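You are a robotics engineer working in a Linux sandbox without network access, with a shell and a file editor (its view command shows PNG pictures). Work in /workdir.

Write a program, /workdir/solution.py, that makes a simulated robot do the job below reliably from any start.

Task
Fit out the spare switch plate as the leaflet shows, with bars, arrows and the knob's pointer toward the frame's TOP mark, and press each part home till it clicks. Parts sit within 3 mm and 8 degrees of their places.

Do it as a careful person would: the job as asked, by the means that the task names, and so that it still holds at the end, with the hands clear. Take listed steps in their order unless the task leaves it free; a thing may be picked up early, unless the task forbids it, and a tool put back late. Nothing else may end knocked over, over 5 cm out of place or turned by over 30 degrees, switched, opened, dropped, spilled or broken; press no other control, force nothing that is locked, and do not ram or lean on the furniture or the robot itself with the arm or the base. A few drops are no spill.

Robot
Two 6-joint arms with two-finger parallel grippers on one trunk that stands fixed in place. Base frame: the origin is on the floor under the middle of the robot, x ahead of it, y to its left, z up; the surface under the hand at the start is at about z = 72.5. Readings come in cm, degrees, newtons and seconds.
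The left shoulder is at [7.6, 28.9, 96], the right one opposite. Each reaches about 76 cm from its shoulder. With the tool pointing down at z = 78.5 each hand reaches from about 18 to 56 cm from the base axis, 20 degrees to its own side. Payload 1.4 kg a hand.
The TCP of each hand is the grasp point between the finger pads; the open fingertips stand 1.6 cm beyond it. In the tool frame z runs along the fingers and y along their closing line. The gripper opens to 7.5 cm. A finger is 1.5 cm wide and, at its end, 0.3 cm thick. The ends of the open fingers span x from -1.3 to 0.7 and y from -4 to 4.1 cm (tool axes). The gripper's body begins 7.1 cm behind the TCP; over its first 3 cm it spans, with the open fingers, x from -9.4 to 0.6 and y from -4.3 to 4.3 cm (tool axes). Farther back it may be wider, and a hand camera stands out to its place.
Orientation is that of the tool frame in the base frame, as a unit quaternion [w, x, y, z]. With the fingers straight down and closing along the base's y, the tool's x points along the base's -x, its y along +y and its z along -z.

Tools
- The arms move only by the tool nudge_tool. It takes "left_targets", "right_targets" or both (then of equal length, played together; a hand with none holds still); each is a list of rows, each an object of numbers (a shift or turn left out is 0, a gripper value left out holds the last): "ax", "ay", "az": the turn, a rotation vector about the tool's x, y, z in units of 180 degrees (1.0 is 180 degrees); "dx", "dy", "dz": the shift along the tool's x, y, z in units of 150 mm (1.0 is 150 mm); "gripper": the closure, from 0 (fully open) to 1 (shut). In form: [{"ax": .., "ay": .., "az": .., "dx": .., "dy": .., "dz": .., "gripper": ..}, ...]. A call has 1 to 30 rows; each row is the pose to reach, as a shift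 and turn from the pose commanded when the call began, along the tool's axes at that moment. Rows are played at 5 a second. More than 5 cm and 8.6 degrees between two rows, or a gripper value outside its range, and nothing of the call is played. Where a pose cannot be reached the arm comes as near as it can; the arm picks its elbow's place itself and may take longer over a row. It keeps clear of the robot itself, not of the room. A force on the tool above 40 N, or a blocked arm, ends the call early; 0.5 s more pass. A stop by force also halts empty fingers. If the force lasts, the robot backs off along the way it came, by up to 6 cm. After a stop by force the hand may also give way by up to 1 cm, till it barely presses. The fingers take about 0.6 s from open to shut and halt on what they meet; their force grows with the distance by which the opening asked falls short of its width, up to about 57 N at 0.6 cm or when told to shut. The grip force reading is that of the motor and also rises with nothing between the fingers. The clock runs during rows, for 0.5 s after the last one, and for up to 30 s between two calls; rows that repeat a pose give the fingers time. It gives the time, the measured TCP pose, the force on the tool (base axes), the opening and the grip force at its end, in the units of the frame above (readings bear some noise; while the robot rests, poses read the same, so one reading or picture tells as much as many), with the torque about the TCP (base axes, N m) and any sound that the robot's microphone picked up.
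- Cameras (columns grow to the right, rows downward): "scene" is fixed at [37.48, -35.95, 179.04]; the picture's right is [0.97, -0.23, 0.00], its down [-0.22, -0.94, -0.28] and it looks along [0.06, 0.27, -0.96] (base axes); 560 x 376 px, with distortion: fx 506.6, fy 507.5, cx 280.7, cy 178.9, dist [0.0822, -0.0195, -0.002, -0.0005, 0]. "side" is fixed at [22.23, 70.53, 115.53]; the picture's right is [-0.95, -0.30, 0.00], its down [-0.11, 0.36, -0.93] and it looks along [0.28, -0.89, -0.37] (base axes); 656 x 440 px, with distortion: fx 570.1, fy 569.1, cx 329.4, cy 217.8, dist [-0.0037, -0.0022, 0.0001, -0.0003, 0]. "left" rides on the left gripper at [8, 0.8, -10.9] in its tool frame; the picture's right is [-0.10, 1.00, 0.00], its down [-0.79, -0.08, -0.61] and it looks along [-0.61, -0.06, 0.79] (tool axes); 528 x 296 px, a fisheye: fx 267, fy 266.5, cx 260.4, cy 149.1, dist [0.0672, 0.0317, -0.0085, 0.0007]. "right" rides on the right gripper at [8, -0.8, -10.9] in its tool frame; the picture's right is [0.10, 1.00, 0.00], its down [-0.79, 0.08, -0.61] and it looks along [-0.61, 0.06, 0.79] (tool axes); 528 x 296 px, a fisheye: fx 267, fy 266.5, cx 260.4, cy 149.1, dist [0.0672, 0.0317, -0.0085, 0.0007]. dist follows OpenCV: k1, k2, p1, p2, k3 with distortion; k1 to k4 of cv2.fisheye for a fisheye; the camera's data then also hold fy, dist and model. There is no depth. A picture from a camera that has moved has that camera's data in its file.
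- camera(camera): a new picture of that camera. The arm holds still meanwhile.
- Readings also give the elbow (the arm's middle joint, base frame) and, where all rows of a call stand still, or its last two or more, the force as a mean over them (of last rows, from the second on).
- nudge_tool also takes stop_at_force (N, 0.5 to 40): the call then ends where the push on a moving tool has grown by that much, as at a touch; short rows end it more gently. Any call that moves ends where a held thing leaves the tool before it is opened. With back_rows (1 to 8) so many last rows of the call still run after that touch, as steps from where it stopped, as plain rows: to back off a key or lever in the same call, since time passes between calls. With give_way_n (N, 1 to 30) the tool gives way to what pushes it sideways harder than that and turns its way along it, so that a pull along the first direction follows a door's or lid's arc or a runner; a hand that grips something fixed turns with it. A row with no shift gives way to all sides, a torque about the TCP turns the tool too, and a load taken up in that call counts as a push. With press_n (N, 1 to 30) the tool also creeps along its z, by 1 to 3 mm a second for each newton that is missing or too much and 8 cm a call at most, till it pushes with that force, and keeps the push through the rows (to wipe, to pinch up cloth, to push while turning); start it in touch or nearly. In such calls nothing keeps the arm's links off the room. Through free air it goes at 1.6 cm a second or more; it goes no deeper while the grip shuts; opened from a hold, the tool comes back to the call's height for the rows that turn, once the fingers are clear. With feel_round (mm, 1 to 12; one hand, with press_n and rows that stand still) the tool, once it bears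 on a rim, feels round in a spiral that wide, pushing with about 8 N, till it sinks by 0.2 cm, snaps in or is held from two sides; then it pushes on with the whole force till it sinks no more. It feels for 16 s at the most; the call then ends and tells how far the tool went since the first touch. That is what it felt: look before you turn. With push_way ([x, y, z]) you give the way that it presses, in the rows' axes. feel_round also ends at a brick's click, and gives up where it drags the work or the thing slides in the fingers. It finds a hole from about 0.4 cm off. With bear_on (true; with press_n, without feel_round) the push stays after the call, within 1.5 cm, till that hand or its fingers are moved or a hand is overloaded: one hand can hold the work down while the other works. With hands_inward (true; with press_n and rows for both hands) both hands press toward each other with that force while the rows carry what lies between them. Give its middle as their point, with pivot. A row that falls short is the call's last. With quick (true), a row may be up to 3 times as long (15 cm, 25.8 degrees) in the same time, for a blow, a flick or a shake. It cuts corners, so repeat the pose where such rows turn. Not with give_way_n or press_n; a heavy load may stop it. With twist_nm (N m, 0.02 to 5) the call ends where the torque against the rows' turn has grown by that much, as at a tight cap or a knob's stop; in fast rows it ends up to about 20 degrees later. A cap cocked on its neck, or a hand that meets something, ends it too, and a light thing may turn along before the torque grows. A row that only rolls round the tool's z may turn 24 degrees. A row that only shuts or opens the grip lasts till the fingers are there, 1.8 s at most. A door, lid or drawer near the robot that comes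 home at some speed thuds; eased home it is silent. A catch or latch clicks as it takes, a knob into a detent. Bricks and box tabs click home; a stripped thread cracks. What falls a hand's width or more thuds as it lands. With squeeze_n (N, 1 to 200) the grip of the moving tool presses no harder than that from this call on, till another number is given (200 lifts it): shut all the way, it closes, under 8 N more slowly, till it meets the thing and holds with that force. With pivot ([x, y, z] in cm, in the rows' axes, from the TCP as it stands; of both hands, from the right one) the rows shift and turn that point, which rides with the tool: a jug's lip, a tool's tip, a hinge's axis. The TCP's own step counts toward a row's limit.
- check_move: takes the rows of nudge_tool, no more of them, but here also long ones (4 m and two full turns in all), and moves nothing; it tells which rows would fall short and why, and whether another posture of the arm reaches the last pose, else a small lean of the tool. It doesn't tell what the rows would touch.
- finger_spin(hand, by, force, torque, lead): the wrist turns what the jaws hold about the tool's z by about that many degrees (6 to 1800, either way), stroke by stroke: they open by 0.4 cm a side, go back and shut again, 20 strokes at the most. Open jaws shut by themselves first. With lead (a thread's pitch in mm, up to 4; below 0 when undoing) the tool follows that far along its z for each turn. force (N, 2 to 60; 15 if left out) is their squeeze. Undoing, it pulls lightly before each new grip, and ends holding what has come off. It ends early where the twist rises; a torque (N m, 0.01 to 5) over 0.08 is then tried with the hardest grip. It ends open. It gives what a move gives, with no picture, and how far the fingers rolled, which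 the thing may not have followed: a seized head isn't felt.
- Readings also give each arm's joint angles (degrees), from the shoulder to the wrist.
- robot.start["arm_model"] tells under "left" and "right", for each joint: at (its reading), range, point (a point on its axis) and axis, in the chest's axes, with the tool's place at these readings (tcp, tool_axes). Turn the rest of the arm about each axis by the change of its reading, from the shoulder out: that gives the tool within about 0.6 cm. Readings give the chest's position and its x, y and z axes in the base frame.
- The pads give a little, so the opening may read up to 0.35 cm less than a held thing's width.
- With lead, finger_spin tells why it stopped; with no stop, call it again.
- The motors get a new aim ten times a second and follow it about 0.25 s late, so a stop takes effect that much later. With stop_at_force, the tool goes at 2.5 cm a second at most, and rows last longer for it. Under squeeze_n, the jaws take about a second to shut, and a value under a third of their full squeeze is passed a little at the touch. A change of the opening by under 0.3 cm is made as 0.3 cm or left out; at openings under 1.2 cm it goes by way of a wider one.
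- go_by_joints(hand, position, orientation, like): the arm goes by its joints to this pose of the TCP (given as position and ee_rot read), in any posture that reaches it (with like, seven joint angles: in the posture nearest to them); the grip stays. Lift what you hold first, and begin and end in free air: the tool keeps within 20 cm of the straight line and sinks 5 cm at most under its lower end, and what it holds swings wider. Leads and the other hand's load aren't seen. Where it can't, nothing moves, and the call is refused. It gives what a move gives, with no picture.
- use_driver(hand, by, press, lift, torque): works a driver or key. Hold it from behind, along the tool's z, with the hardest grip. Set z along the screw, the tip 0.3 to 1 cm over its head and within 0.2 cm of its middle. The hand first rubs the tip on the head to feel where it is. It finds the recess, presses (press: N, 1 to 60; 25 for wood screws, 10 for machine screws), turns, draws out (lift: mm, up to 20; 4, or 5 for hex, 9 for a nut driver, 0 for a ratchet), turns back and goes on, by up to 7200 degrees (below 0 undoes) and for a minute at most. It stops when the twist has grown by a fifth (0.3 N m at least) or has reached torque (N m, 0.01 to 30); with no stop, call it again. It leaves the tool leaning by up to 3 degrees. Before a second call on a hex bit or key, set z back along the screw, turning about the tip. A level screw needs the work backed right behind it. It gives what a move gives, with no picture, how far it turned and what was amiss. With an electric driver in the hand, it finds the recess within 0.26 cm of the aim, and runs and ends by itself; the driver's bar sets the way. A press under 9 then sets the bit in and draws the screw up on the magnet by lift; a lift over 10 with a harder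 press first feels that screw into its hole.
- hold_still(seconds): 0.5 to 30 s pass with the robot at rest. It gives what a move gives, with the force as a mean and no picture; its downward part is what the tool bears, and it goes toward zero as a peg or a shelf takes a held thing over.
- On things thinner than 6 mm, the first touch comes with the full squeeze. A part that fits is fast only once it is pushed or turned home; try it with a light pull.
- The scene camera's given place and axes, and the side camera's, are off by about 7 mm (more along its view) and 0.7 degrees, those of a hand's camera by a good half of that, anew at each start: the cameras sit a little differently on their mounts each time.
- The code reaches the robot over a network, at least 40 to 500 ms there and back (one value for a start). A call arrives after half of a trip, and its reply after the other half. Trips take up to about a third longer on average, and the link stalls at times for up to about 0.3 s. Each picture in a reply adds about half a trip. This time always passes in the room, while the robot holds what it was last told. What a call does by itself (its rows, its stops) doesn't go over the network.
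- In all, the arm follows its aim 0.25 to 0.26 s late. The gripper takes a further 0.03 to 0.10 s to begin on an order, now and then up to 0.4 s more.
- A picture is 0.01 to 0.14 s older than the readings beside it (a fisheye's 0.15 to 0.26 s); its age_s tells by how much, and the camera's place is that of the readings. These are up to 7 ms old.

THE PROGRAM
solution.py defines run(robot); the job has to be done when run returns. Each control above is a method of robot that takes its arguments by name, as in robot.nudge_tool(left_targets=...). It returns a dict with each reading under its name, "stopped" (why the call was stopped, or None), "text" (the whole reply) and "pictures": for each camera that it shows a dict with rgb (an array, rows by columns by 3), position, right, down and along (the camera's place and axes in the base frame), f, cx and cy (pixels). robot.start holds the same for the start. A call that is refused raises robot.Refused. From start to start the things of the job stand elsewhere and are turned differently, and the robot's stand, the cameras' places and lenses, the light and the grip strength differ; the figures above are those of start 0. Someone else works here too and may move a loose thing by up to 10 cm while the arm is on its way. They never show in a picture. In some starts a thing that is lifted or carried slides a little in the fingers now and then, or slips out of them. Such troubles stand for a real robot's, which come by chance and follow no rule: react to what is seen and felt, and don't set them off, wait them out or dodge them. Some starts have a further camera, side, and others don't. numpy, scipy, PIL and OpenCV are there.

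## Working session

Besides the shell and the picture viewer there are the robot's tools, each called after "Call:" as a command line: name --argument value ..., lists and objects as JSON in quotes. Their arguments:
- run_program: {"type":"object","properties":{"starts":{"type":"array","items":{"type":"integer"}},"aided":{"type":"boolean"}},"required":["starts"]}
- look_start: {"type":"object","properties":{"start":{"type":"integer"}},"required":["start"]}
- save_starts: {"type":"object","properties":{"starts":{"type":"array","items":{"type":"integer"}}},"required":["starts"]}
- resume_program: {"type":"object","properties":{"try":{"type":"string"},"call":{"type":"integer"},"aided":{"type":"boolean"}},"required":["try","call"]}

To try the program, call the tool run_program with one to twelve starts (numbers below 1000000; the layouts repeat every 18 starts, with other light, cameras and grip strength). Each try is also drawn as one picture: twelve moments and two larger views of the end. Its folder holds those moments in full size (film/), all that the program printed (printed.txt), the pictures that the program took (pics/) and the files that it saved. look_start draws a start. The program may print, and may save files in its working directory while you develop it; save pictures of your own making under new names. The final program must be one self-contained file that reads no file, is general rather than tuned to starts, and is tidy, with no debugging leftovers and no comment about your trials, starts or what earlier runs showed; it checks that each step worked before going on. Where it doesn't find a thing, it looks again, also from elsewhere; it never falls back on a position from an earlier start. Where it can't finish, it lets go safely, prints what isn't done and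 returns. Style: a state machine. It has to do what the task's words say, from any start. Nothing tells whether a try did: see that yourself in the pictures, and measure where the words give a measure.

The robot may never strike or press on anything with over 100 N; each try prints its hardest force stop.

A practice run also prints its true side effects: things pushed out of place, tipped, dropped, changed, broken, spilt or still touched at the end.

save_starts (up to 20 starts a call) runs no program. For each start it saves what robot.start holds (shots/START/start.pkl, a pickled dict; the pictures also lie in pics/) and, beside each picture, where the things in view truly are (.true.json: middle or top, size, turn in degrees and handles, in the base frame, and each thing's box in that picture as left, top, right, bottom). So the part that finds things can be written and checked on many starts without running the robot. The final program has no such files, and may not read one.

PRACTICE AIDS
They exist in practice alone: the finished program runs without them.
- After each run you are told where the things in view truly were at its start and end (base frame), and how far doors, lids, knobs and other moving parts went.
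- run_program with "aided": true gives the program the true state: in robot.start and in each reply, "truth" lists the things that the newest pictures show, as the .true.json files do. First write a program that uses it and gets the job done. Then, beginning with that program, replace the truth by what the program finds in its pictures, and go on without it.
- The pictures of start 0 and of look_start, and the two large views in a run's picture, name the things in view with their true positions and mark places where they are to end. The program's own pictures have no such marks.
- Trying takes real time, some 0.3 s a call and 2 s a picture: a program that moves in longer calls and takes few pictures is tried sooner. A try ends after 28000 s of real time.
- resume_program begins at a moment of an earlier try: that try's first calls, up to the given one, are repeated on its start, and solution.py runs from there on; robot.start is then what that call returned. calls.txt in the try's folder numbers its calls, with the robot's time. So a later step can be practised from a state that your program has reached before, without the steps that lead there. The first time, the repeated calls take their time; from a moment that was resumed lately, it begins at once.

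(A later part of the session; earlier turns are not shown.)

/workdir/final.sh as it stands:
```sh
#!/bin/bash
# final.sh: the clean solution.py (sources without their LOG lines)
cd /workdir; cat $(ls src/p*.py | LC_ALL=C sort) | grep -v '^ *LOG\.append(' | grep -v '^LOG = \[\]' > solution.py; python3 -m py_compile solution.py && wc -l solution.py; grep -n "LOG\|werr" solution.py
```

Call:
run_program --starts '[200,218,236,254,272,290,308,326,344,362,380,398]'

```text
start 200: the program ran to its end; ended at 378 s after 158 calls; force stops 0; side effects: none; picture: runs/047_start200/film.png
truly, at the start (base frame, cm): socket module middle [50.1, -19.2, 74.1], turned 60.0 degrees; fan regulator middle [41.4, 19.8, 74.5], turned 29.0 degrees; blank module middle [73.0, 8.1, 73.5], turned -178.0 degrees; blue switch module middle [43.3, 4.2, 73.5], turned -85.0 degrees; blue barred rocker middle [70.2, -13.6, 74.6], turned -65.0 degrees; yellow switch module middle [74.5, 20.0, 73.5], turned 49.0 degrees; yellow barred rocker middle [65.9, -4.1, 74.6], turned -65.0 degrees; red switch module middle [58.9, 3.6, 73.5], turned -57.0 degrees; red barred rocker middle [68.1, -8.9, 74.6], turned -65.0 degrees; regulator knob middle [33.9, 20.8, 73.2], turned -62.0 degrees; socket guard middle [46.0, 10.9, 73.6], turned -60.0 degrees; plate cover middle [64.3, 24.4, 75.7], turned -86.0 degrees; cover rest middle [64.3, 24.4, 73.9], turned -86.0 degrees; rocker board middle [68.1, -8.9, 73.5], turned -65.0 degrees
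truly, at the end (base frame, cm): socket module middle [50.1, -19.2, 74.1], turned 60.0 degrees; fan regulator middle [41.4, 19.8, 74.5], turned 29.0 degrees; blank module middle [73.0, 8.1, 73.5], turned -178.0 degrees; blue switch module middle [43.3, 4.2, 73.5], turned -85.0 degrees; blue barred rocker middle [70.2, -13.6, 74.6], turned -65.0 degrees; yellow switch module middle [36.8, -4.4, 74.6], turned 61.0 degrees; yellow barred rocker middle [65.9, -4.1, 74.6], turned -65.0 degrees; red switch module middle [58.9, 3.6, 73.5], turned -57.0 degrees; red barred rocker middle [68.1, -8.9, 74.6], turned -65.0 degrees; regulator knob middle [33.9, 20.8, 73.2], turned -62.0 degrees; socket guard middle [46.0, 10.9, 73.6], turned -60.0 degrees; plate cover middle [64.3, 24.4, 75.7], turned -87.0 degrees; rocker board middle [68.1, -8.9, 73.5], turned -65.0 degrees; cover rest middle [64.3, 24.4, 73.9], turned -86.0 degrees
yellow switch @49: sv lk gr FETCH(56) lk gr FETCH(70) lk(91) gr(94) FETCH(94) lk(106) gr(109) FETCH(109) lk(120) gr(123) FETCH(123) lk(137) gr(140) <PICKED after 5 drags> sd <STOPPED>

start 218: the program ran to its end; ended at 375 s after 164 calls; force stops 0; side effects: none; picture: runs/047_start218/film.png
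truly, at the start (base frame, cm): socket module middle [50.1, -19.2, 74.1], turned 60.0 degrees; fan regulator middle [41.4, 19.8, 74.5], turned 29.0 degrees; blank module middle [73.0, 8.1, 73.5], turned -178.0 degrees; blue switch module middle [43.3, 4.2, 73.5], turned -85.0 degrees; blue barred rocker middle [70.2, -13.6, 74.6], turned -65.0 degrees; yellow switch module middle [74.5, 20.0, 73.5], turned 49.0 degrees; yellow barred rocker middle [65.9, -4.1, 74.6], turned -65.0 degrees; red switch module middle [58.9, 3.6, 73.5], turned -57.0 degrees; red barred rocker middle [68.1, -8.9, 74.6], turned -65.0 degrees; regulator knob middle [33.9, 20.8, 73.2], turned -62.0 degrees; socket guard middle [46.0, 10.9, 73.6], turned -60.0 degrees; plate cover middle [64.3, 24.4, 75.7], turned -86.0 degrees; cover rest middle [64.3, 24.4, 73.9], turned -86.0 degrees
truly, at the end (base frame, cm): socket module middle [50.1, -19.2, 74.1], turned 60.0 degrees; fan regulator middle [41.4, 19.8, 74.5], turned 29.0 degrees; blank module middle [73.0, 8.1, 73.5], turned -178.0 degrees; blue switch module middle [43.3, 4.2, 73.5], turned -85.0 degrees; blue barred rocker middle [70.2, -13.6, 74.6], turned -65.0 degrees; yellow switch module middle [32.8, 0.3, 74.3], turned 58.0 degrees; yellow barred rocker middle [65.9, -4.1, 74.6], turned -65.0 degrees; red switch module middle [58.9, 3.6, 73.5], turned -57.0 degrees; red barred rocker middle [68.1, -8.9, 74.6], turned -65.0 degrees; regulator knob middle [33.9, 20.8, 73.2], turned -62.0 degrees; socket guard middle [46.0, 10.9, 73.6], turned -60.0 degrees; plate cover middle [64.1, 24.4, 75.7], turned -84.0 degrees; rocker board middle [68.1, -8.9, 73.5], turned -65.0 degrees; cover rest middle [64.3, 24.4, 73.9], turned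 -86.0 degrees
yellow switch @48: sv lk gr FETCH(55) sv(60) lk gr FETCH(68) lk(82) gr(85) FETCH(85) lk(96) gr(99) FETCH(99) lk(113) gr(116) FETCH(116) lk(128) gr(131) FETCH(131) lk(142) gr(145) <PICKED after 6 drags> sd <STOPPED>

start 236: the program ran to its end; ended at 296 s after 140 calls; force stops 0; side effects: none; picture: runs/047_start236/film.png
truly, at the start (base frame, cm): socket module middle [50.1, -19.2, 74.1], turned 60.0 degrees; fan regulator middle [41.4, 19.8, 74.5], turned 29.0 degrees; blank module middle [73.0, 8.1, 73.5], turned -178.0 degrees; blue switch module middle [43.3, 4.3, 73.5], turned -85.0 degrees; blue barred rocker middle [70.2, -13.6, 74.6], turned -65.0 degrees; yellow switch module middle [74.5, 20.1, 73.5], turned 49.0 degrees; yellow barred rocker middle [65.9, -4.1, 74.6], turned -65.0 degrees; red switch module middle [58.9, 3.6, 73.5], turned -57.0 degrees; red barred rocker middle [68.1, -8.8, 74.6], turned -65.0 degrees; regulator knob middle [33.9, 20.8, 73.2], turned -62.0 degrees; socket guard middle [45.9, 10.9, 73.6], turned -60.0 degrees; plate cover middle [64.3, 24.4, 75.7], turned -86.0 degrees; cover rest middle [64.3, 24.4, 73.9], turned -86.0 degrees; rocker board middle [68.1, -8.8, 73.5], turned -65.0 degrees
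truly, at the end (base frame, cm): socket module middle [50.1, -19.2, 74.1], turned 60.0 degrees; fan regulator middle [41.4, 19.8, 74.5], turned 29.0 degrees; blank module middle [73.0, 8.1, 73.5], turned -178.0 degrees; blue switch module middle [43.3, 4.3, 73.5], turned -85.0 degrees; blue barred rocker middle [70.2, -13.6, 74.6], turned -65.0 degrees; yellow switch module middle [33.6, -0.1, 74.6], turned 29.0 degrees; yellow barred rocker middle [65.9, -4.1, 74.6], turned -65.0 degrees; red switch module middle [58.9, 3.6, 73.5], turned -57.0 degrees; red barred rocker middle [68.1, -8.8, 74.6], turned -65.0 degrees; regulator knob middle [33.9, 20.8, 73.2], turned -62.0 degrees; socket guard middle [45.9, 10.9, 73.6], turned -60.0 degrees; plate cover middle [64.3, 24.4, 75.7], turned -86.0 degrees; rocker board middle [68.1, -8.8, 73.5], turned -65.0 degrees; cover rest middle [64.3, 24.4, 73.9], turned -86.0 degrees
yellow switch @50: sv lk gr FETCH(57) lk gr FETCH(71) lk(89) gr(92) FETCH(92) lk(104) gr(107) FETCH(107) lk(118) gr(121) <PICKED after 4 drags> sd <STOPPED>

start 254: the program ran to its end; ended at 319 s after 146 calls; force stops 0; side effects: none; picture: runs/047_start254/film.png
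truly, at the start (base frame, cm): socket module middle [50.1, -19.2, 74.1], turned 60.0 degrees; fan regulator middle [41.4, 19.8, 74.5], turned 29.0 degrees; blank module middle [73.0, 8.1, 73.5], turned -178.0 degrees; blue switch module middle [43.3, 4.3, 73.5], turned -85.0 degrees; blue barred rocker middle [70.2, -13.6, 74.6], turned -65.0 degrees; yellow switch module middle [74.5, 20.1, 73.5], turned 49.0 degrees; yellow barred rocker middle [65.9, -4.1, 74.6], turned -65.0 degrees; red switch module middle [58.9, 3.6, 73.5], turned -57.0 degrees; red barred rocker middle [68.1, -8.8, 74.6], turned -65.0 degrees; regulator knob middle [33.9, 20.8, 73.2], turned -62.0 degrees; socket guard middle [45.9, 10.9, 73.6], turned -60.0 degrees; plate cover middle [64.3, 24.4, 75.7], turned -86.0 degrees; cover rest middle [64.3, 24.4, 73.9], turned -86.0 degrees; rocker board middle [68.1, -8.8, 73.5], turned -65.0 degrees
truly, at the end (base frame, cm): socket module middle [50.1, -19.2, 74.1], turned 60.0 degrees; fan regulator middle [41.4, 19.8, 74.5], turned 29.0 degrees; blank module middle [73.0, 8.1, 73.5], turned -178.0 degrees; blue switch module middle [43.3, 4.3, 73.5], turned -85.0 degrees; blue barred rocker middle [70.2, -13.6, 74.6], turned -65.0 degrees; yellow switch module middle [32.8, 2.3, 74.6], turned 32.0 degrees; yellow barred rocker middle [65.9, -4.1, 74.6], turned -65.0 degrees; red switch module middle [58.9, 3.6, 73.5], turned -57.0 degrees; red barred rocker middle [68.1, -8.8, 74.6], turned -65.0 degrees; regulator knob middle [33.9, 20.8, 73.2], turned -62.0 degrees; socket guard middle [45.9, 10.9, 73.6], turned -60.0 degrees; plate cover middle [64.3, 24.4, 75.7], turned -86.0 degrees; rocker board middle [68.1, -8.8, 73.5], turned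 -65.0 degrees; cover rest middle [64.3, 24.4, 73.9], turned -86.0 degrees
yellow switch @49: sv lk gr FETCH(57) lk gr FETCH(75) lk(91) gr(94) FETCH(94) lk(109) gr(112) FETCH(112) lk(123) gr(126) <PICKED after 4 drags> sd <STOPPED>

start 272: the program ran to its end; ended at 279 s after 134 calls; force stops 0; side effects: none; picture: runs/047_start272/film.png
truly, at the start (base frame, cm): socket module middle [50.1, -19.2, 74.1], turned 60.0 degrees; fan regulator middle [41.4, 19.8, 74.5], turned 29.0 degrees; blank module middle [73.0, 8.1, 73.5], turned -178.0 degrees; blue switch module middle [43.3, 4.2, 73.5], turned -85.0 degrees; blue barred rocker middle [70.2, -13.6, 74.6], turned -65.0 degrees; yellow switch module middle [74.5, 20.0, 73.5], turned 49.0 degrees; yellow barred rocker middle [65.9, -4.1, 74.6], turned -65.0 degrees; red switch module middle [58.9, 3.6, 73.5], turned -57.0 degrees; red barred rocker middle [68.1, -8.9, 74.6], turned -65.0 degrees; regulator knob middle [33.9, 20.8, 73.2], turned -62.0 degrees; socket guard middle [46.0, 10.9, 73.6], turned -60.0 degrees; plate cover middle [64.3, 24.4, 75.7], turned -86.0 degrees; cover rest middle [64.3, 24.4, 73.9], turned -86.0 degrees; rocker board middle [68.1, -8.9, 73.5], turned -65.0 degrees
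truly, at the end (base frame, cm): socket module middle [50.1, -19.2, 74.1], turned 60.0 degrees; fan regulator middle [41.4, 19.8, 74.5], turned 29.0 degrees; blank module middle [73.0, 8.1, 73.5], turned -178.0 degrees; blue switch module middle [43.3, 4.2, 73.5], turned -85.0 degrees; blue barred rocker middle [70.2, -13.6, 74.6], turned -65.0 degrees; yellow switch module middle [33.1, 0.6, 74.6], turned 36.0 degrees; yellow barred rocker middle [65.9, -4.1, 74.6], turned -65.0 degrees; red switch module middle [58.9, 3.6, 73.5], turned -57.0 degrees; red barred rocker middle [68.1, -8.9, 74.6], turned -65.0 degrees; regulator knob middle [33.9, 20.8, 73.2], turned -62.0 degrees; socket guard middle [46.0, 10.9, 73.6], turned -60.0 degrees; plate cover middle [64.3, 24.4, 75.7], turned -86.0 degrees; rocker board middle [68.1, -8.9, 73.5], turned -65.0 degrees; cover rest middle [64.3, 24.4, 73.9], turned -86.0 degrees
yellow switch @48: sv lk gr FETCH(55) lk gr FETCH(69) lk(82) gr(85) FETCH(85) lk(98) gr(101) FETCH(101) lk(112) gr(115) <PICKED after 4 drags> sd <STOPPED>

start 290: the program ran to its end; ended at 282 s after 139 calls; force stops 0; side effects: none; picture: runs/047_start290/film.png
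truly, at the start (base frame, cm): socket module middle [50.1, -19.2, 74.1], turned 60.0 degrees; fan regulator middle [41.4, 19.8, 74.5], turned 29.0 degrees; blank module middle [73.0, 8.1, 73.5], turned -178.0 degrees; blue switch module middle [43.3, 4.2, 73.5], turned -85.0 degrees; blue barred rocker middle [70.2, -13.6, 74.6], turned -65.0 degrees; yellow switch module middle [74.5, 20.0, 73.5], turned 49.0 degrees; yellow barred rocker middle [65.9, -4.1, 74.6], turned -65.0 degrees; red switch module middle [58.9, 3.6, 73.5], turned -57.0 degrees; red barred rocker middle [68.1, -8.9, 74.6], turned -65.0 degrees; regulator knob middle [33.9, 20.8, 73.2], turned -62.0 degrees; socket guard middle [46.0, 10.9, 73.6], turned -60.0 degrees; plate cover middle [64.3, 24.4, 75.7], turned -86.0 degrees; cover rest middle [64.3, 24.4, 73.9], turned -86.0 degrees; rocker board middle [68.1, -8.9, 73.5], turned -65.0 degrees
truly, at the end (base frame, cm): socket module middle [50.1, -19.2, 74.1], turned 60.0 degrees; fan regulator middle [41.4, 19.8, 74.5], turned 29.0 degrees; blank module middle [73.0, 8.1, 73.5], turned -178.0 degrees; blue switch module middle [43.3, 4.2, 73.5], turned -85.0 degrees; blue barred rocker middle [70.2, -13.6, 74.6], turned -65.0 degrees; yellow switch module middle [34.2, -1.4, 74.6], turned 60.0 degrees; yellow barred rocker middle [65.9, -4.1, 74.6], turned -65.0 degrees; red switch module middle [58.9, 3.6, 73.5], turned -57.0 degrees; red barred rocker middle [68.1, -8.9, 74.6], turned -65.0 degrees; regulator knob middle [33.9, 20.8, 73.2], turned -62.0 degrees; socket guard middle [46.0, 10.9, 73.6], turned -60.0 degrees; plate cover middle [64.2, 24.6, 75.7], turned -86.0 degrees; rocker board middle [68.1, -8.9, 73.5], turned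 -65.0 degrees; cover rest middle [64.3, 24.4, 73.9], turned -86.0 degrees
yellow switch @48: sv lk gr FETCH(55) lk gr FETCH(70) lk(88) gr(91) FETCH(91) lk(102) gr(105) FETCH(105) lk(118) gr(121) <PICKED after 4 drags> sd <STOPPED>

start 308: the program ran to its end; ended at 353 s after 169 calls; force stops 0; side effects: none; picture: runs/047_start308/film.png
truly, at the start (base frame, cm): socket module middle [50.1, -19.2, 74.1], turned 60.0 degrees; fan regulator middle [41.4, 19.8, 74.5], turned 29.0 degrees; blank module middle [73.0, 8.1, 73.5], turned -178.0 degrees; blue switch module middle [43.3, 4.2, 73.5], turned -85.0 degrees; blue barred rocker middle [70.2, -13.6, 74.6], turned -65.0 degrees; yellow switch module middle [74.5, 20.0, 73.5], turned 49.0 degrees; yellow barred rocker middle [65.9, -4.1, 74.6], turned -65.0 degrees; red switch module middle [58.9, 3.6, 73.5], turned -57.0 degrees; red barred rocker middle [68.1, -8.9, 74.6], turned -65.0 degrees; regulator knob middle [33.9, 20.8, 73.2], turned -62.0 degrees; socket guard middle [46.0, 10.9, 73.6], turned -60.0 degrees; plate cover middle [64.3, 24.4, 75.7], turned -86.0 degrees; cover rest middle [64.3, 24.4, 73.9], turned -86.0 degrees; rocker board middle [68.1, -8.9, 73.5], turned -65.0 degrees
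truly, at the end (base frame, cm): socket module middle [50.1, -19.2, 74.1], turned 60.0 degrees; fan regulator middle [41.4, 19.8, 74.5], turned 29.0 degrees; blank module middle [73.0, 8.1, 73.5], turned -178.0 degrees; blue switch module middle [43.3, 4.2, 73.5], turned -85.0 degrees; blue barred rocker middle [70.2, -13.6, 74.6], turned -65.0 degrees; yellow switch module middle [33.9, -0.3, 74.6], turned 30.0 degrees; yellow barred rocker middle [65.9, -4.1, 74.6], turned -65.0 degrees; red switch module middle [58.9, 3.6, 73.5], turned -57.0 degrees; red barred rocker middle [68.1, -8.9, 74.6], turned -65.0 degrees; regulator knob middle [33.9, 20.8, 73.2], turned -62.0 degrees; socket guard middle [46.0, 10.9, 73.6], turned -60.0 degrees; plate cover middle [64.1, 24.7, 75.7], turned -85.0 degrees; rocker board middle [68.1, -8.9, 73.5], turned -65.0 degrees; cover rest middle [64.3, 24.4, 73.9], turned -86.0 degrees
yellow switch @48: sv lk gr FETCH(55) lk gr FETCH(70) lk(81) gr(84) FETCH(84) lk(97) gr(100) FETCH(100) lk(111) gr(115) FETCH(115) lk(130) gr(133) FETCH(133) lk(144) gr(148) <PICKED after 6 drags> sd <STOPPED>

start 326: the program ran to its end; ended at 364 s after 160 calls; force stops 0; side effects: none; picture: runs/047_start326/film.png
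truly, at the start (base frame, cm): socket module middle [50.1, -19.2, 74.1], turned 60.0 degrees; fan regulator middle [41.4, 19.8, 74.5], turned 29.0 degrees; blank module middle [73.0, 8.1, 73.5], turned -178.0 degrees; blue switch module middle [43.3, 4.2, 73.5], turned -85.0 degrees; blue barred rocker middle [70.2, -13.6, 74.6], turned -65.0 degrees; yellow switch module middle [74.5, 20.0, 73.5], turned 49.0 degrees; yellow barred rocker middle [65.9, -4.1, 74.6], turned -65.0 degrees; red switch module middle [58.9, 3.6, 73.5], turned -57.0 degrees; red barred rocker middle [68.1, -8.9, 74.6], turned -65.0 degrees; regulator knob middle [33.9, 20.8, 73.2], turned -62.0 degrees; socket guard middle [46.0, 10.9, 73.6], turned -60.0 degrees; plate cover middle [64.3, 24.4, 75.7], turned -86.0 degrees; cover rest middle [64.3, 24.4, 73.9], turned -86.0 degrees
truly, at the end (base frame, cm): socket module middle [50.1, -19.2, 74.1], turned 60.0 degrees; fan regulator middle [41.4, 19.8, 74.5], turned 29.0 degrees; blank module middle [73.0, 8.1, 73.5], turned -178.0 degrees; blue switch module middle [43.3, 4.2, 73.5], turned -85.0 degrees; blue barred rocker middle [70.2, -13.6, 74.6], turned -65.0 degrees; yellow switch module middle [34.0, 0.1, 74.6], turned 33.0 degrees; yellow barred rocker middle [65.9, -4.1, 74.6], turned -65.0 degrees; red switch module middle [58.9, 3.6, 73.5], turned -57.0 degrees; red barred rocker middle [68.1, -8.9, 74.6], turned -65.0 degrees; regulator knob middle [33.9, 20.8, 73.2], turned -62.0 degrees; socket guard middle [46.0, 10.9, 73.6], turned -60.0 degrees; plate cover middle [64.3, 24.4, 75.7], turned -86.0 degrees; rocker board middle [68.1, -8.9, 73.5], turned -65.0 degrees; cover rest middle [64.3, 24.4, 73.9], turned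 -86.0 degrees
yellow switch @48: sv lk gr FETCH(55) lk gr FETCH(69) lk(80) gr(83) FETCH(83) lk(94) gr(97) FETCH(97) lk(108) gr(111) FETCH(111) lk(122) gr(125) FETCH(125) lk(138) gr(141) <PICKED after 6 drags> sd <STOPPED>

start 344: the program ran to its end; ended at 440 s after 172 calls; force stops 0; side effects: none; picture: runs/047_start344/film.png
truly, at the start (base frame, cm): socket module middle [50.1, -19.2, 74.1], turned 60.0 degrees; fan regulator middle [41.4, 19.8, 74.5], turned 29.0 degrees; blank module middle [73.0, 8.1, 73.5], turned -178.0 degrees; blue switch module middle [43.3, 4.2, 73.5], turned -85.0 degrees; blue barred rocker middle [70.2, -13.6, 74.6], turned -65.0 degrees; yellow switch module middle [74.5, 20.0, 73.5], turned 49.0 degrees; yellow barred rocker middle [65.9, -4.1, 74.6], turned -65.0 degrees; red switch module middle [58.9, 3.6, 73.5], turned -57.0 degrees; red barred rocker middle [68.1, -8.9, 74.6], turned -65.0 degrees; regulator knob middle [33.9, 20.8, 73.2], turned -62.0 degrees; socket guard middle [46.0, 10.9, 73.6], turned -60.0 degrees; plate cover middle [64.3, 24.4, 75.7], turned -86.0 degrees; cover rest middle [64.3, 24.4, 73.9], turned -86.0 degrees
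truly, at the end (base frame, cm): socket module middle [50.1, -19.2, 74.1], turned 60.0 degrees; fan regulator middle [41.4, 19.8, 74.5], turned 29.0 degrees; blank module middle [73.0, 8.1, 73.5], turned -178.0 degrees; blue switch module middle [43.3, 4.2, 73.5], turned -85.0 degrees; blue barred rocker middle [70.2, -13.6, 74.6], turned -65.0 degrees; yellow switch module middle [34.1, -1.1, 74.6], turned 32.0 degrees; yellow barred rocker middle [65.9, -4.1, 74.6], turned -65.0 degrees; red switch module middle [58.9, 3.6, 73.5], turned -57.0 degrees; red barred rocker middle [68.1, -8.9, 74.6], turned -65.0 degrees; regulator knob middle [33.9, 20.8, 73.2], turned -62.0 degrees; socket guard middle [46.0, 10.9, 73.6], turned -60.0 degrees; plate cover middle [64.3, 24.5, 75.7], turned -86.0 degrees; rocker board middle [68.1, -8.9, 73.5], turned -65.0 degrees; cover rest middle [64.3, 24.4, 73.9], turned -86.0 degrees
yellow switch @52: sv lk gr FETCH(59) lk gr FETCH(75) lk(86) gr(89) FETCH(89) lk(102) gr(105) FETCH(105) lk(120) gr(123) FETCH(123) lk(137) gr(140) FETCH(140) lk(151) gr(154) <PICKED after 6 drags> sd <STOPPED>

start 362: the program ran to its end; ended at 429 s after 183 calls; force stops 0; side effects: none; picture: runs/047_start362/film.png
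truly, at the start (base frame, cm): socket module middle [50.1, -19.2, 74.1], turned 60.0 degrees; fan regulator middle [41.4, 19.8, 74.5], turned 29.0 degrees; blank module middle [73.0, 8.1, 73.5], turned -178.0 degrees; blue switch module middle [43.3, 4.2, 73.5], turned -85.0 degrees; blue barred rocker middle [70.2, -13.6, 74.6], turned -65.0 degrees; yellow switch module middle [74.5, 20.0, 73.5], turned 49.0 degrees; yellow barred rocker middle [65.9, -4.1, 74.6], turned -65.0 degrees; red switch module middle [58.9, 3.6, 73.5], turned -57.0 degrees; red barred rocker middle [68.1, -8.9, 74.6], turned -65.0 degrees; regulator knob middle [33.9, 20.8, 73.2], turned -62.0 degrees; socket guard middle [46.0, 10.9, 73.6], turned -60.0 degrees; plate cover middle [64.3, 24.4, 75.7], turned -86.0 degrees; cover rest middle [64.3, 24.4, 73.9], turned -86.0 degrees; rocker board middle [68.1, -8.9, 73.5], turned -65.0 degrees
truly, at the end (base frame, cm): socket module middle [50.1, -19.2, 74.1], turned 60.0 degrees; fan regulator middle [41.4, 19.8, 74.5], turned 29.0 degrees; blank module middle [73.0, 8.1, 73.5], turned -178.0 degrees; blue switch module middle [43.3, 4.2, 73.5], turned -85.0 degrees; blue barred rocker middle [70.2, -13.6, 74.6], turned -65.0 degrees; yellow switch module middle [33.1, 1.7, 74.6], turned 1.0 degrees; yellow barred rocker middle [65.9, -4.1, 74.6], turned -65.0 degrees; red switch module middle [58.9, 3.6, 73.5], turned -57.0 degrees; red barred rocker middle [68.1, -8.9, 74.6], turned -65.0 degrees; regulator knob middle [33.9, 20.8, 73.2], turned -62.0 degrees; socket guard middle [46.0, 10.9, 73.6], turned -60.0 degrees; plate cover middle [64.1, 24.8, 75.7], turned -86.0 degrees; rocker board middle [68.1, -8.9, 73.5], turned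 -65.0 degrees; cover rest middle [64.3, 24.4, 73.9], turned -86.0 degrees
yellow switch @48: sv lk gr FETCH(55) lk gr FETCH(75) lk(87) gr(90) FETCH(90) lk(107) gr(111) FETCH(111) lk(124) gr(127) FETCH(127) lk(139) gr(142) FETCH(142) lk(161) gr(164) <PICKED after 6 drags> sd <STOPPED>

start 380: the program ran to its end; ended at 272 s after 133 calls; force stops 0; side effects: none; picture: runs/047_start380/film.png
truly, at the start (base frame, cm): socket module middle [50.1, -19.2, 74.1], turned 60.0 degrees; fan regulator middle [41.4, 19.8, 74.5], turned 29.0 degrees; blank module middle [73.0, 8.1, 73.5], turned -178.0 degrees; blue switch module middle [43.3, 4.2, 73.5], turned -85.0 degrees; blue barred rocker middle [70.2, -13.6, 74.6], turned -65.0 degrees; yellow switch module middle [74.5, 20.0, 73.5], turned 49.0 degrees; yellow barred rocker middle [65.9, -4.1, 74.6], turned -65.0 degrees; red switch module middle [58.9, 3.6, 73.5], turned -57.0 degrees; red barred rocker middle [68.1, -8.9, 74.6], turned -65.0 degrees; regulator knob middle [33.9, 20.8, 73.2], turned -62.0 degrees; socket guard middle [46.0, 10.9, 73.6], turned -60.0 degrees; plate cover middle [64.3, 24.4, 75.7], turned -86.0 degrees; rocker board middle [68.1, -8.9, 73.5], turned -65.0 degrees; cover rest middle [64.3, 24.4, 73.9], turned -86.0 degrees
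truly, at the end (base frame, cm): socket module middle [50.1, -19.2, 74.1], turned 60.0 degrees; fan regulator middle [41.4, 19.8, 74.5], turned 29.0 degrees; blank module middle [73.0, 8.1, 73.5], turned -178.0 degrees; blue switch module middle [43.3, 4.2, 73.5], turned -85.0 degrees; blue barred rocker middle [70.2, -13.6, 74.6], turned -65.0 degrees; yellow switch module middle [33.9, -0.1, 74.6], turned 34.0 degrees; yellow barred rocker middle [65.9, -4.1, 74.6], turned -65.0 degrees; red switch module middle [58.9, 3.6, 73.5], turned -57.0 degrees; red barred rocker middle [68.1, -8.9, 74.6], turned -65.0 degrees; regulator knob middle [33.9, 20.8, 73.2], turned -62.0 degrees; socket guard middle [46.0, 10.9, 73.6], turned -60.0 degrees; plate cover middle [64.3, 24.4, 75.7], turned -86.0 degrees; rocker board middle [68.1, -8.9, 73.5], turned -65.0 degrees; cover rest middle [64.3, 24.4, 73.9], turned -86.0 degrees
yellow switch @49: sv lk gr FETCH(56) lk gr FETCH(70) lk(82) gr(85) FETCH(85) lk(98) gr(101) FETCH(101) lk(112) gr(115) <PICKED after 4 drags> sd <STOPPED>

start 398: the program ran to its end; ended at 324 s after 157 calls; force stops 0; side effects: none; picture: runs/047_start398/film.png
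truly, at the start (base frame, cm): socket module middle [50.1, -19.2, 74.1], turned 60.0 degrees; fan regulator middle [41.4, 19.8, 74.5], turned 29.0 degrees; blank module middle [73.0, 8.1, 73.5], turned -178.0 degrees; blue switch module middle [43.3, 4.2, 73.5], turned -85.0 degrees; blue barred rocker middle [70.2, -13.6, 74.6], turned -65.0 degrees; yellow switch module middle [74.5, 20.0, 73.5], turned 49.0 degrees; yellow barred rocker middle [65.9, -4.1, 74.6], turned -65.0 degrees; red switch module middle [58.9, 3.6, 73.5], turned -57.0 degrees; red barred rocker middle [68.1, -8.9, 74.6], turned -65.0 degrees; regulator knob middle [33.9, 20.8, 73.2], turned -62.0 degrees; socket guard middle [46.0, 10.9, 73.6], turned -60.0 degrees; plate cover middle [64.3, 24.4, 75.7], turned -86.0 degrees; rocker board middle [68.1, -8.9, 73.5], turned -65.0 degrees
truly, at the end (base frame, cm): socket module middle [50.1, -19.2, 74.1], turned 60.0 degrees; fan regulator middle [38.4, 14.8, 74.5], turned 31.0 degrees; blank module middle [73.0, 8.1, 73.5], turned -178.0 degrees; blue switch module middle [43.3, 4.2, 73.5], turned -85.0 degrees; blue barred rocker middle [70.2, -13.6, 74.6], turned -65.0 degrees; yellow switch module middle [33.3, -0.4, 74.6], turned 27.0 degrees; yellow barred rocker middle [65.9, -4.1, 74.6], turned -65.0 degrees; red switch module middle [58.9, 3.6, 73.5], turned -57.0 degrees; red barred rocker middle [68.1, -8.9, 74.6], turned -65.0 degrees; regulator knob middle [33.9, 20.8, 73.2], turned -62.0 degrees; socket guard middle [46.0, 10.9, 73.6], turned -60.0 degrees; plate cover middle [64.3, 24.4, 75.7], turned -86.0 degrees; rocker board middle [68.1, -8.9, 73.5], turned -65.0 degrees; cover rest middle [64.3, 24.4, 73.9], turned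 -86.0 degrees
yellow switch @52: sv lk gr FETCH(61) lk gr FETCH(75) lk(86) gr(89) FETCH(89) lk(102) gr(105) FETCH(105) lk(119) gr(122) FETCH(122) lk(134) gr(137) <PICKED after 5 drags> sd <STOPPED>
```

```bash
cd /workdir; rm -rf /tmp/src_047; cp -r src /tmp/src_047; for d in runs/03[5-9]* runs/04[0-3]*; do [ -f $d/log.txt ] && { n=${d##*start}; c=$(grep -E '\] .* fetch$' $d/log.txt | sed 's/.*\] //' | sort | uniq -c | tr -s ' ' | tr '\n' ';'); [ -n "$c" ] && echo "layout $((n%18)) $d $c"; }; done | sort -k2n; sed -n '/def hooks/,/return best\[1\]/p' src/p5b.py; awk 'length>130' src/*.py | grep -v LOG | wc -l
```

```text
layout 2 runs/035_start38  6 blank fetch; 1 yellow switch fetch;
layout 2 runs/038_start74  2 yellow switch fetch;
layout 2 runs/041_start110  5 yellow switch fetch;
layout 2 runs/041_start92  5 yellow switch fetch;
layout 2 runs/042_start128  1 yellow switch fetch;
layout 2 runs/042_start146  6 yellow switch fetch;
layout 4 runs/041_start58  1 blue rocker fetch;
layout 7 runs/035_start61  1 knob fetch;
layout 7 runs/038_start79  1 knob fetch;
layout 7 runs/041_start97  1 knob fetch;
    def hooks(self, hand, T, force):
        """Poses of the shut fingers behind an edge or a step of the part, the ways in which they draw it, and their costs.

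        Poses that do not drive a far part still farther off are rare, so more are sought near those.
        """
        corners, middle = xf(T, self.shape.corners), xf(T, self.shape.centre)
        outward = unit((middle - SHOULDERS[hand]) * (1, 1, 0))
        heading, tilt, roll, beyond = RANDOM.uniform((-40, -20, -115, -2.5), (40, 62, 115, 1.6), (200000, 4)).T
        heading += np.degrees(np.arctan2(outward[1], outward[0]))
        ways = -turn('z', heading + RANDOM.normal(0, 70, len(heading)))[:, :3, 0]
        tips = middle - ways * (((middle - corners) @ ways.T).max(0) + beyond)[:, None]
        tools = pose(p=tips) @ turn('z', heading) @ turn('y', -tilt) @ DOWN @ turn('z', roll) @ shift(z=-TIP)
        tools, ways, costs = self.catching(hand, T, force, tools)
        for _ in range(3 * bool(len(tools))):
            sectors = (np.degrees(np.arctan2(ways[:, 1], ways[:, 0])) % 360 // 15).astype(int)
            odds = (ways @ outward <= max((ways @ outward).min(), 0.1)) / np.bincount(sectors)[sectors]
            drawn = RANDOM.choice(len(tools), 6000, p=odds / odds.sum())
            twists = RANDOM.normal(size=(6000, 6)) * [0.35, 0.35, 0.35, 0.06, 0.06, 0.2]
            tools = np.concatenate([tools[np.unique(drawn)], tools[drawn] @ shift(z=TIP) @ twist(twists) @ shift(z=-TIP)])
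            tools, ways, costs = self.catching(hand, T, force, tools)
        return tools, ways, costs

    def catching(self, hand, T, force, tools):
        """Those of the tool's poses that catch the part when lowered, with the ways in which it then slides, and their costs.

        Fingers that bear down with some force hold even behind a low step; those that are only held at a height need a high one.
        """
        top, middle, alone = xf(T, self.shape.corners)[:, 2].max(), xf(T, self.shape.centre), Relief([(self.shape, T)])
        tools = tools[leeway(self.rig.joints(hand, tools)) > 0][:12000]
        room = self.raised.tool_gap(tools, 0, 0.3, 0.3) - 0.2
        spare = np.maximum(room - alone.tool_gap(tools, 0, 0, 0.5), 0)
        tools[:, 2, 3] -= room - spare
        tips, axes = xf(tools, TIP * UP), tools[:, :3, 2]
        ways = unit((middle - tips - 0.8 * axes * (top - tips[:, 2:]) / axes[:, 2:]) * (1, 1, 0))
        close, far = [alone.tool_gap(pose(p=ways * ahead) @ tools, 0, 0, 0.5) for ahead in (0.3, 1.5)]
        depth, slack = np.minimum(close, spare) - far, leeway(self.rig.joints(hand, tools))
        costs = 3 * (1 + axes[:, 2]) + (1.5 if force else 4) / np.clip(depth, 0.1, 1.2) + np.maximum(12 - slack, 0) ** 2 / 30
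        good = (slack > 2) & ((depth > 0.18) & (tips[:, 2] - spare < TABLE + 1.2) if force else (depth > 0.55) & (spare == 0))
        good[good] = self.keeps_off(tools[good], force)
        tools, ways, costs, level = tools[good], ways[good], costs[good], (far + depth / 2)[good]
        ring = turn('z', np.arange(0, 360, 20))[:, :3, 0]
        normals = unit(np.transpose([alone.tool_gap(pose(p=0.9 * ways + d) @ tools, 0, 0, 0.5) < level for d in ring]) @ ring)
        return tools, unit(normals + 0.5 * ways), costs + 8 * (1 - (normals * ways).sum(1))

    def keeps_off(self, tools, force):
        """Whether the shut gripper keeps off the other things; if it bears down, also when it slips down to the table."""
        fall = np.minimum(self.bare.tool_gap(tools, 0, 0, 0), 1.8) - 0.01 if force else 0
        return self.raised.tool_gap(tools, 0, 0.3, 0.3) > fall

    def drag(self, T):
        """The best Drag, by which shut fingers hook the part and draw it to a better place, or None.

        The part soon rolls off the fingers' narrow edge, so with that they go only a short stretch at a time.
        """
        outline, middle = xf(T, thinned(self.shape.edge, 0.3)), xf(T, self.shape.centre)
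        shifts = np.array([turn('z', angle)[:3, 0] * length for angle in range(0, 360, 10) for length in (3, 5, 8, 12, 17, 24)])
        steps = np.linspace(0, 1, 17)[:, None, None] * shifts
        free = (self.around.gap(outline + steps[3:, :, None], 0.4) > -0.1).all(0)
        free &= middle[0] + shifts[:, 0] < max(middle[0] + 0.1, 60)
        if not free.any():
            return None
        shifts, steps, best = shifts[free], steps[:, free], (np.inf, None)
        taking = [self.efforts(pose(p=shifts) @ about(middle, rot(angle * UP)) @ T, self.grips, self.around)
                  for angle in (0, 0.5, 1)]
        inward = shifts[:, None] - np.arange(0, 15)[:, None] * X
        penned = (self.around.gap(outline + inward[:, :, None], 0.4) < -0.1).any(1)
        taking = np.minimum((taking + self.grips.costs + self.onward[:, None]).min((1, 3, 4)), 40 + 15 * penned).mean(0)
        for (hand, shoulder), force in itertools.product(SHOULDERS.items(), (3, 0)):
            tools, ways, costs = self.hooks(hand, T, force)
            skews = np.degrees(np.arccos(np.clip(ways @ unit(shifts).T, -1, 1)))
            costs = np.where(skews < 25, costs[:, None] + (skews / 10) ** 2, np.inf)
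            costs += taking + 0.3 * np.linalg.norm(shifts, axis=1) + 0.15 * np.linalg.norm(middle + shifts - shoulder, axis=1)
            for k in np.argsort(costs.min(0, initial=np.inf)):
                tried = np.array([j for j in np.argsort(costs[:, k])[:200] if costs[j, k] < best[0]], int)
                broadside = np.abs(tools[tried, :3, 1] @ unit(shifts[k])) > 0.55
                paths = steps[:, k, None] * np.where(broadside, 1, min(1, 6 / np.linalg.norm(shifts[k])))[:, None]
                poses = pose(p=paths) @ tools[tried]
                safe = self.keeps_off(poses.reshape(-1, 4, 4), force).reshape(poses.shape[:2])
                safe &= clear_of_stand(poses) & (leeway(self.rig.joints(hand, poses)) > 2)
                for n, (j, last) in enumerate(zip(tried, safe.cumprod(0).sum(0) - 1)):
                    cost = costs[j, k] + len(steps) - 1 - last
                    if last >= len(steps) // 2 and cost < best[0]:
                        best = cost, Drag(hand, tools[j], paths[last, n], force)
        return best[1]
0
```

```bash
cd /workdir && ls runs/046_start210 | head; cat runs/046_start210/printed.txt; head -5 runs/046_start210/calls.txt | cut -c1-250; grep -n -i "stop" runs/046_start210/calls.txt | cut -c1-300 | head; for d in runs/044* runs/046*; do echo "$d: $(grep -v 'fitted out' $d/printed.txt | cut -c1-110 | uniq -c | tr -s ' ' | tr '\n' '|')"; done
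```

```text
calls.txt
film
film.png
pics
printed.txt
solution.py
The switch plate is fitted out.
1 1.5 s nudge_tool
2 2.7 s hold_still
3 2.9 s camera
4 4.9 s nudge_tool
5 6.1 s hold_still
runs/044_start111:  1 red rocker: stopped in row 1 (right hand): the force on the tool passed its limit at 40 N (the readings are fr| 4 red rocker: no hand can take it| 1 red rocker: the fingers did not shut on it as they should|
runs/044_start164:  2 yellow switch: no hand can reach it| 1 red rocker: the fingers did not shut on it as they should|
runs/044_start64: 
runs/044_start65: 
runs/044_start66: 
runs/044_start67:  1 socket: stopped in row 5 (left hand): the held thing left the tool; the commanded pose is now the measured one|
runs/044_start68: 
runs/044_start70: 
runs/044_start71: 
runs/044_start72: 
runs/044_start77: 
runs/044_start78: 
runs/046_start198:  1 regulator: stopped in row 7 (left hand): the held thing left the tool; the commanded pose is now the measured |
runs/046_start199:  1 socket: stopped in row 5 (right hand): the held thing left the tool; the commanded pose is now the measured on|
runs/046_start200:  21 yellow switch: no hand can reach it| 1 Not fitted: yellow switch, red switch, blank, cover, blue rocker, yellow rocker, red rocker, guard, knob|
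runs/046_start201: 
runs/046_start202: 
runs/046_start203: 
runs/046_start205: 
runs/046_start206: 
runs/046_start207: 
runs/046_start210: 
runs/046_start213: 
runs/046_start214: 
```

```bash
cd /workdir && grep -n "^class Arm" -A175 src/p2.py src/p3.py src/p5.py | cut -d- -f3- | head -230
```

```text
src/p5.py:86:class Arm:
    """One arm. Poses that it takes and gives are true ones, as far as the rig knows."""
    SHAKE = np.outer(np.repeat([0.6, -0.48, 0.36, -0.26, 0.17, -0.09, 0], 2), [0.7, 1, -1, 1, 1, 1])
    FORCES, FIRM = (5, 11, 16, 20, 24, 27, 30, 33), 20

    def __init__(self, robot, rig, hand):
        self.robot, self.rig, self.hand, self.clicks = robot, rig, hand, 0
        self.note(robot.start)
        self.aim = self.q

    def note(self, reply):
        """Takes in the readings of a reply, and counts the clicks heard."""
        w, x, y, z = reply[self.hand + '_ee_rot']
        self.q = joints(self.hand, pose(Rotation.from_quat([x, y, z, w]).as_matrix(), reply[self.hand + '_position']))
        self.opening, self.reply = reply[self.hand + '_gripper_width'], reply
        self.clicks += any(sound in str(reply.get('heard')) for sound in ('snap', 'click'))

    @property
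    def tool(self):
        return self.rig.tool(self.hand, self.q)

    @property
    def aimed(self):
        return self.rig.tool(self.hand, self.aim)

    def rest(self):
        """Waits till the arm stands still."""
        for _ in range(6):
            before = self.q
            self.note(self.robot.hold_still(seconds=0.5))
            if np.abs(self.q - before).max() < 0.15:
                break

    def play(self, path, opening=None, lag=3.0):
        """Plays postures as rows. If the arm is stopped or lags too far, it aims at where it has got to."""
        for first in range(0, len(path), 30):
            part = within_limits(np.array(path[first:first + 30]))
            start = forward(self.hand, self.aim)
            rows = [dict(zip(('dx', 'dy', 'dz', 'ax', 'ay', 'az'), (between(start, T) / np.repeat([15, np.pi], 3)).tolist()))
                    for T in forward(self.hand, part)]
            if opening is not None:
                rows = [dict(row, gripper=float(np.clip(1 - opening / 7.5, 0, 1))) for row in rows]
            self.note(self.robot.nudge_tool(**{self.hand + '_targets': rows}))
            self.aim, stopped = part[-1], self.reply['stopped']
            if not stopped and apart(self.aimed, self.tool)[0] > lag:
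                self.rest()
            if stopped or apart(self.aimed, self.tool)[0] > lag:
                self.aim = self.q
                raise Trouble(stopped or f'the {self.hand} arm fell short')

    def straight(self, A, B):
        """Dense postures along the straight way between two poses."""
        return self.rig.joints(self.hand, A @ twist(np.linspace(0, 1, 25)[:, None] * between(A, B)))

    def line(self, *poses, step=2.0, shake=0.0, lag=3.0):
        """Goes straight from pose to pose. A fading shake at the end frees the joints from their friction."""
        legs = [paced(self.hand, self.straight(A, B), step, 5) for A, B in zip((self.aimed,) + poses, poses)]
        self.play(np.vstack(legs + [legs[-1][-1] + shake * self.SHAKE] * bool(shake)), lag=lag)

    def overdone(self, T, point, force):
        """The pose to aim at, for a tool that is held up at the pose T to bear with a force at a point of the room."""
        return self.rig.tool(self.hand, pushing(self.hand, self.rig.joints(self.hand, T), xf(inv(T), point), force))

    def settle(self, T, within=0.3):
        """Goes the short way to a pose in free air, and takes the place where it comes to rest for its aim."""
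        for _ in range(4):
            self.line(T, step=1.2, shake=0.9)
            self.rest()
            self.aim = self.q
            LOG.append(('settle', (T - self.tool)[:3, 3]))
            if not within < apart(T, self.tool)[0] < 1:
                break

    def relax(self):
        """Takes back whatever the arm presses with."""
        self.play(paced(self.hand, np.linspace(self.aim, self.q, 25), 2.5, 6))

    def press(self, point):
        """Presses straight down with a point of the tool, harder and harder till it is firm and has clicked."""
        clicks = self.clicks
        with contextlib.suppress(Trouble):
            for force in self.FORCES:
                aim = pushing(self.hand, self.q, point, -force * UP)
                self.play(paced(self.hand, np.linspace(self.aim, aim, 25), 1.2, 4), lag=np.inf)
                LOG.append(('press', force, xf(self.tool, point), self.reply[self.hand + '_contact_force'], self.clicks - clicks))
                if self.clicks > clicks and force >= self.FIRM:
                    break
        with contextlib.suppress(Trouble):
            self.relax()

    def grip(self, opening):
        self.play([self.aim] * 4, opening)
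```

```bash
cd /workdir && ./final.sh; cp solution.py /tmp/solution_048.py; python3 -m pyflakes solution.py 2>/dev/null
```

```text
2074 solution.py
```

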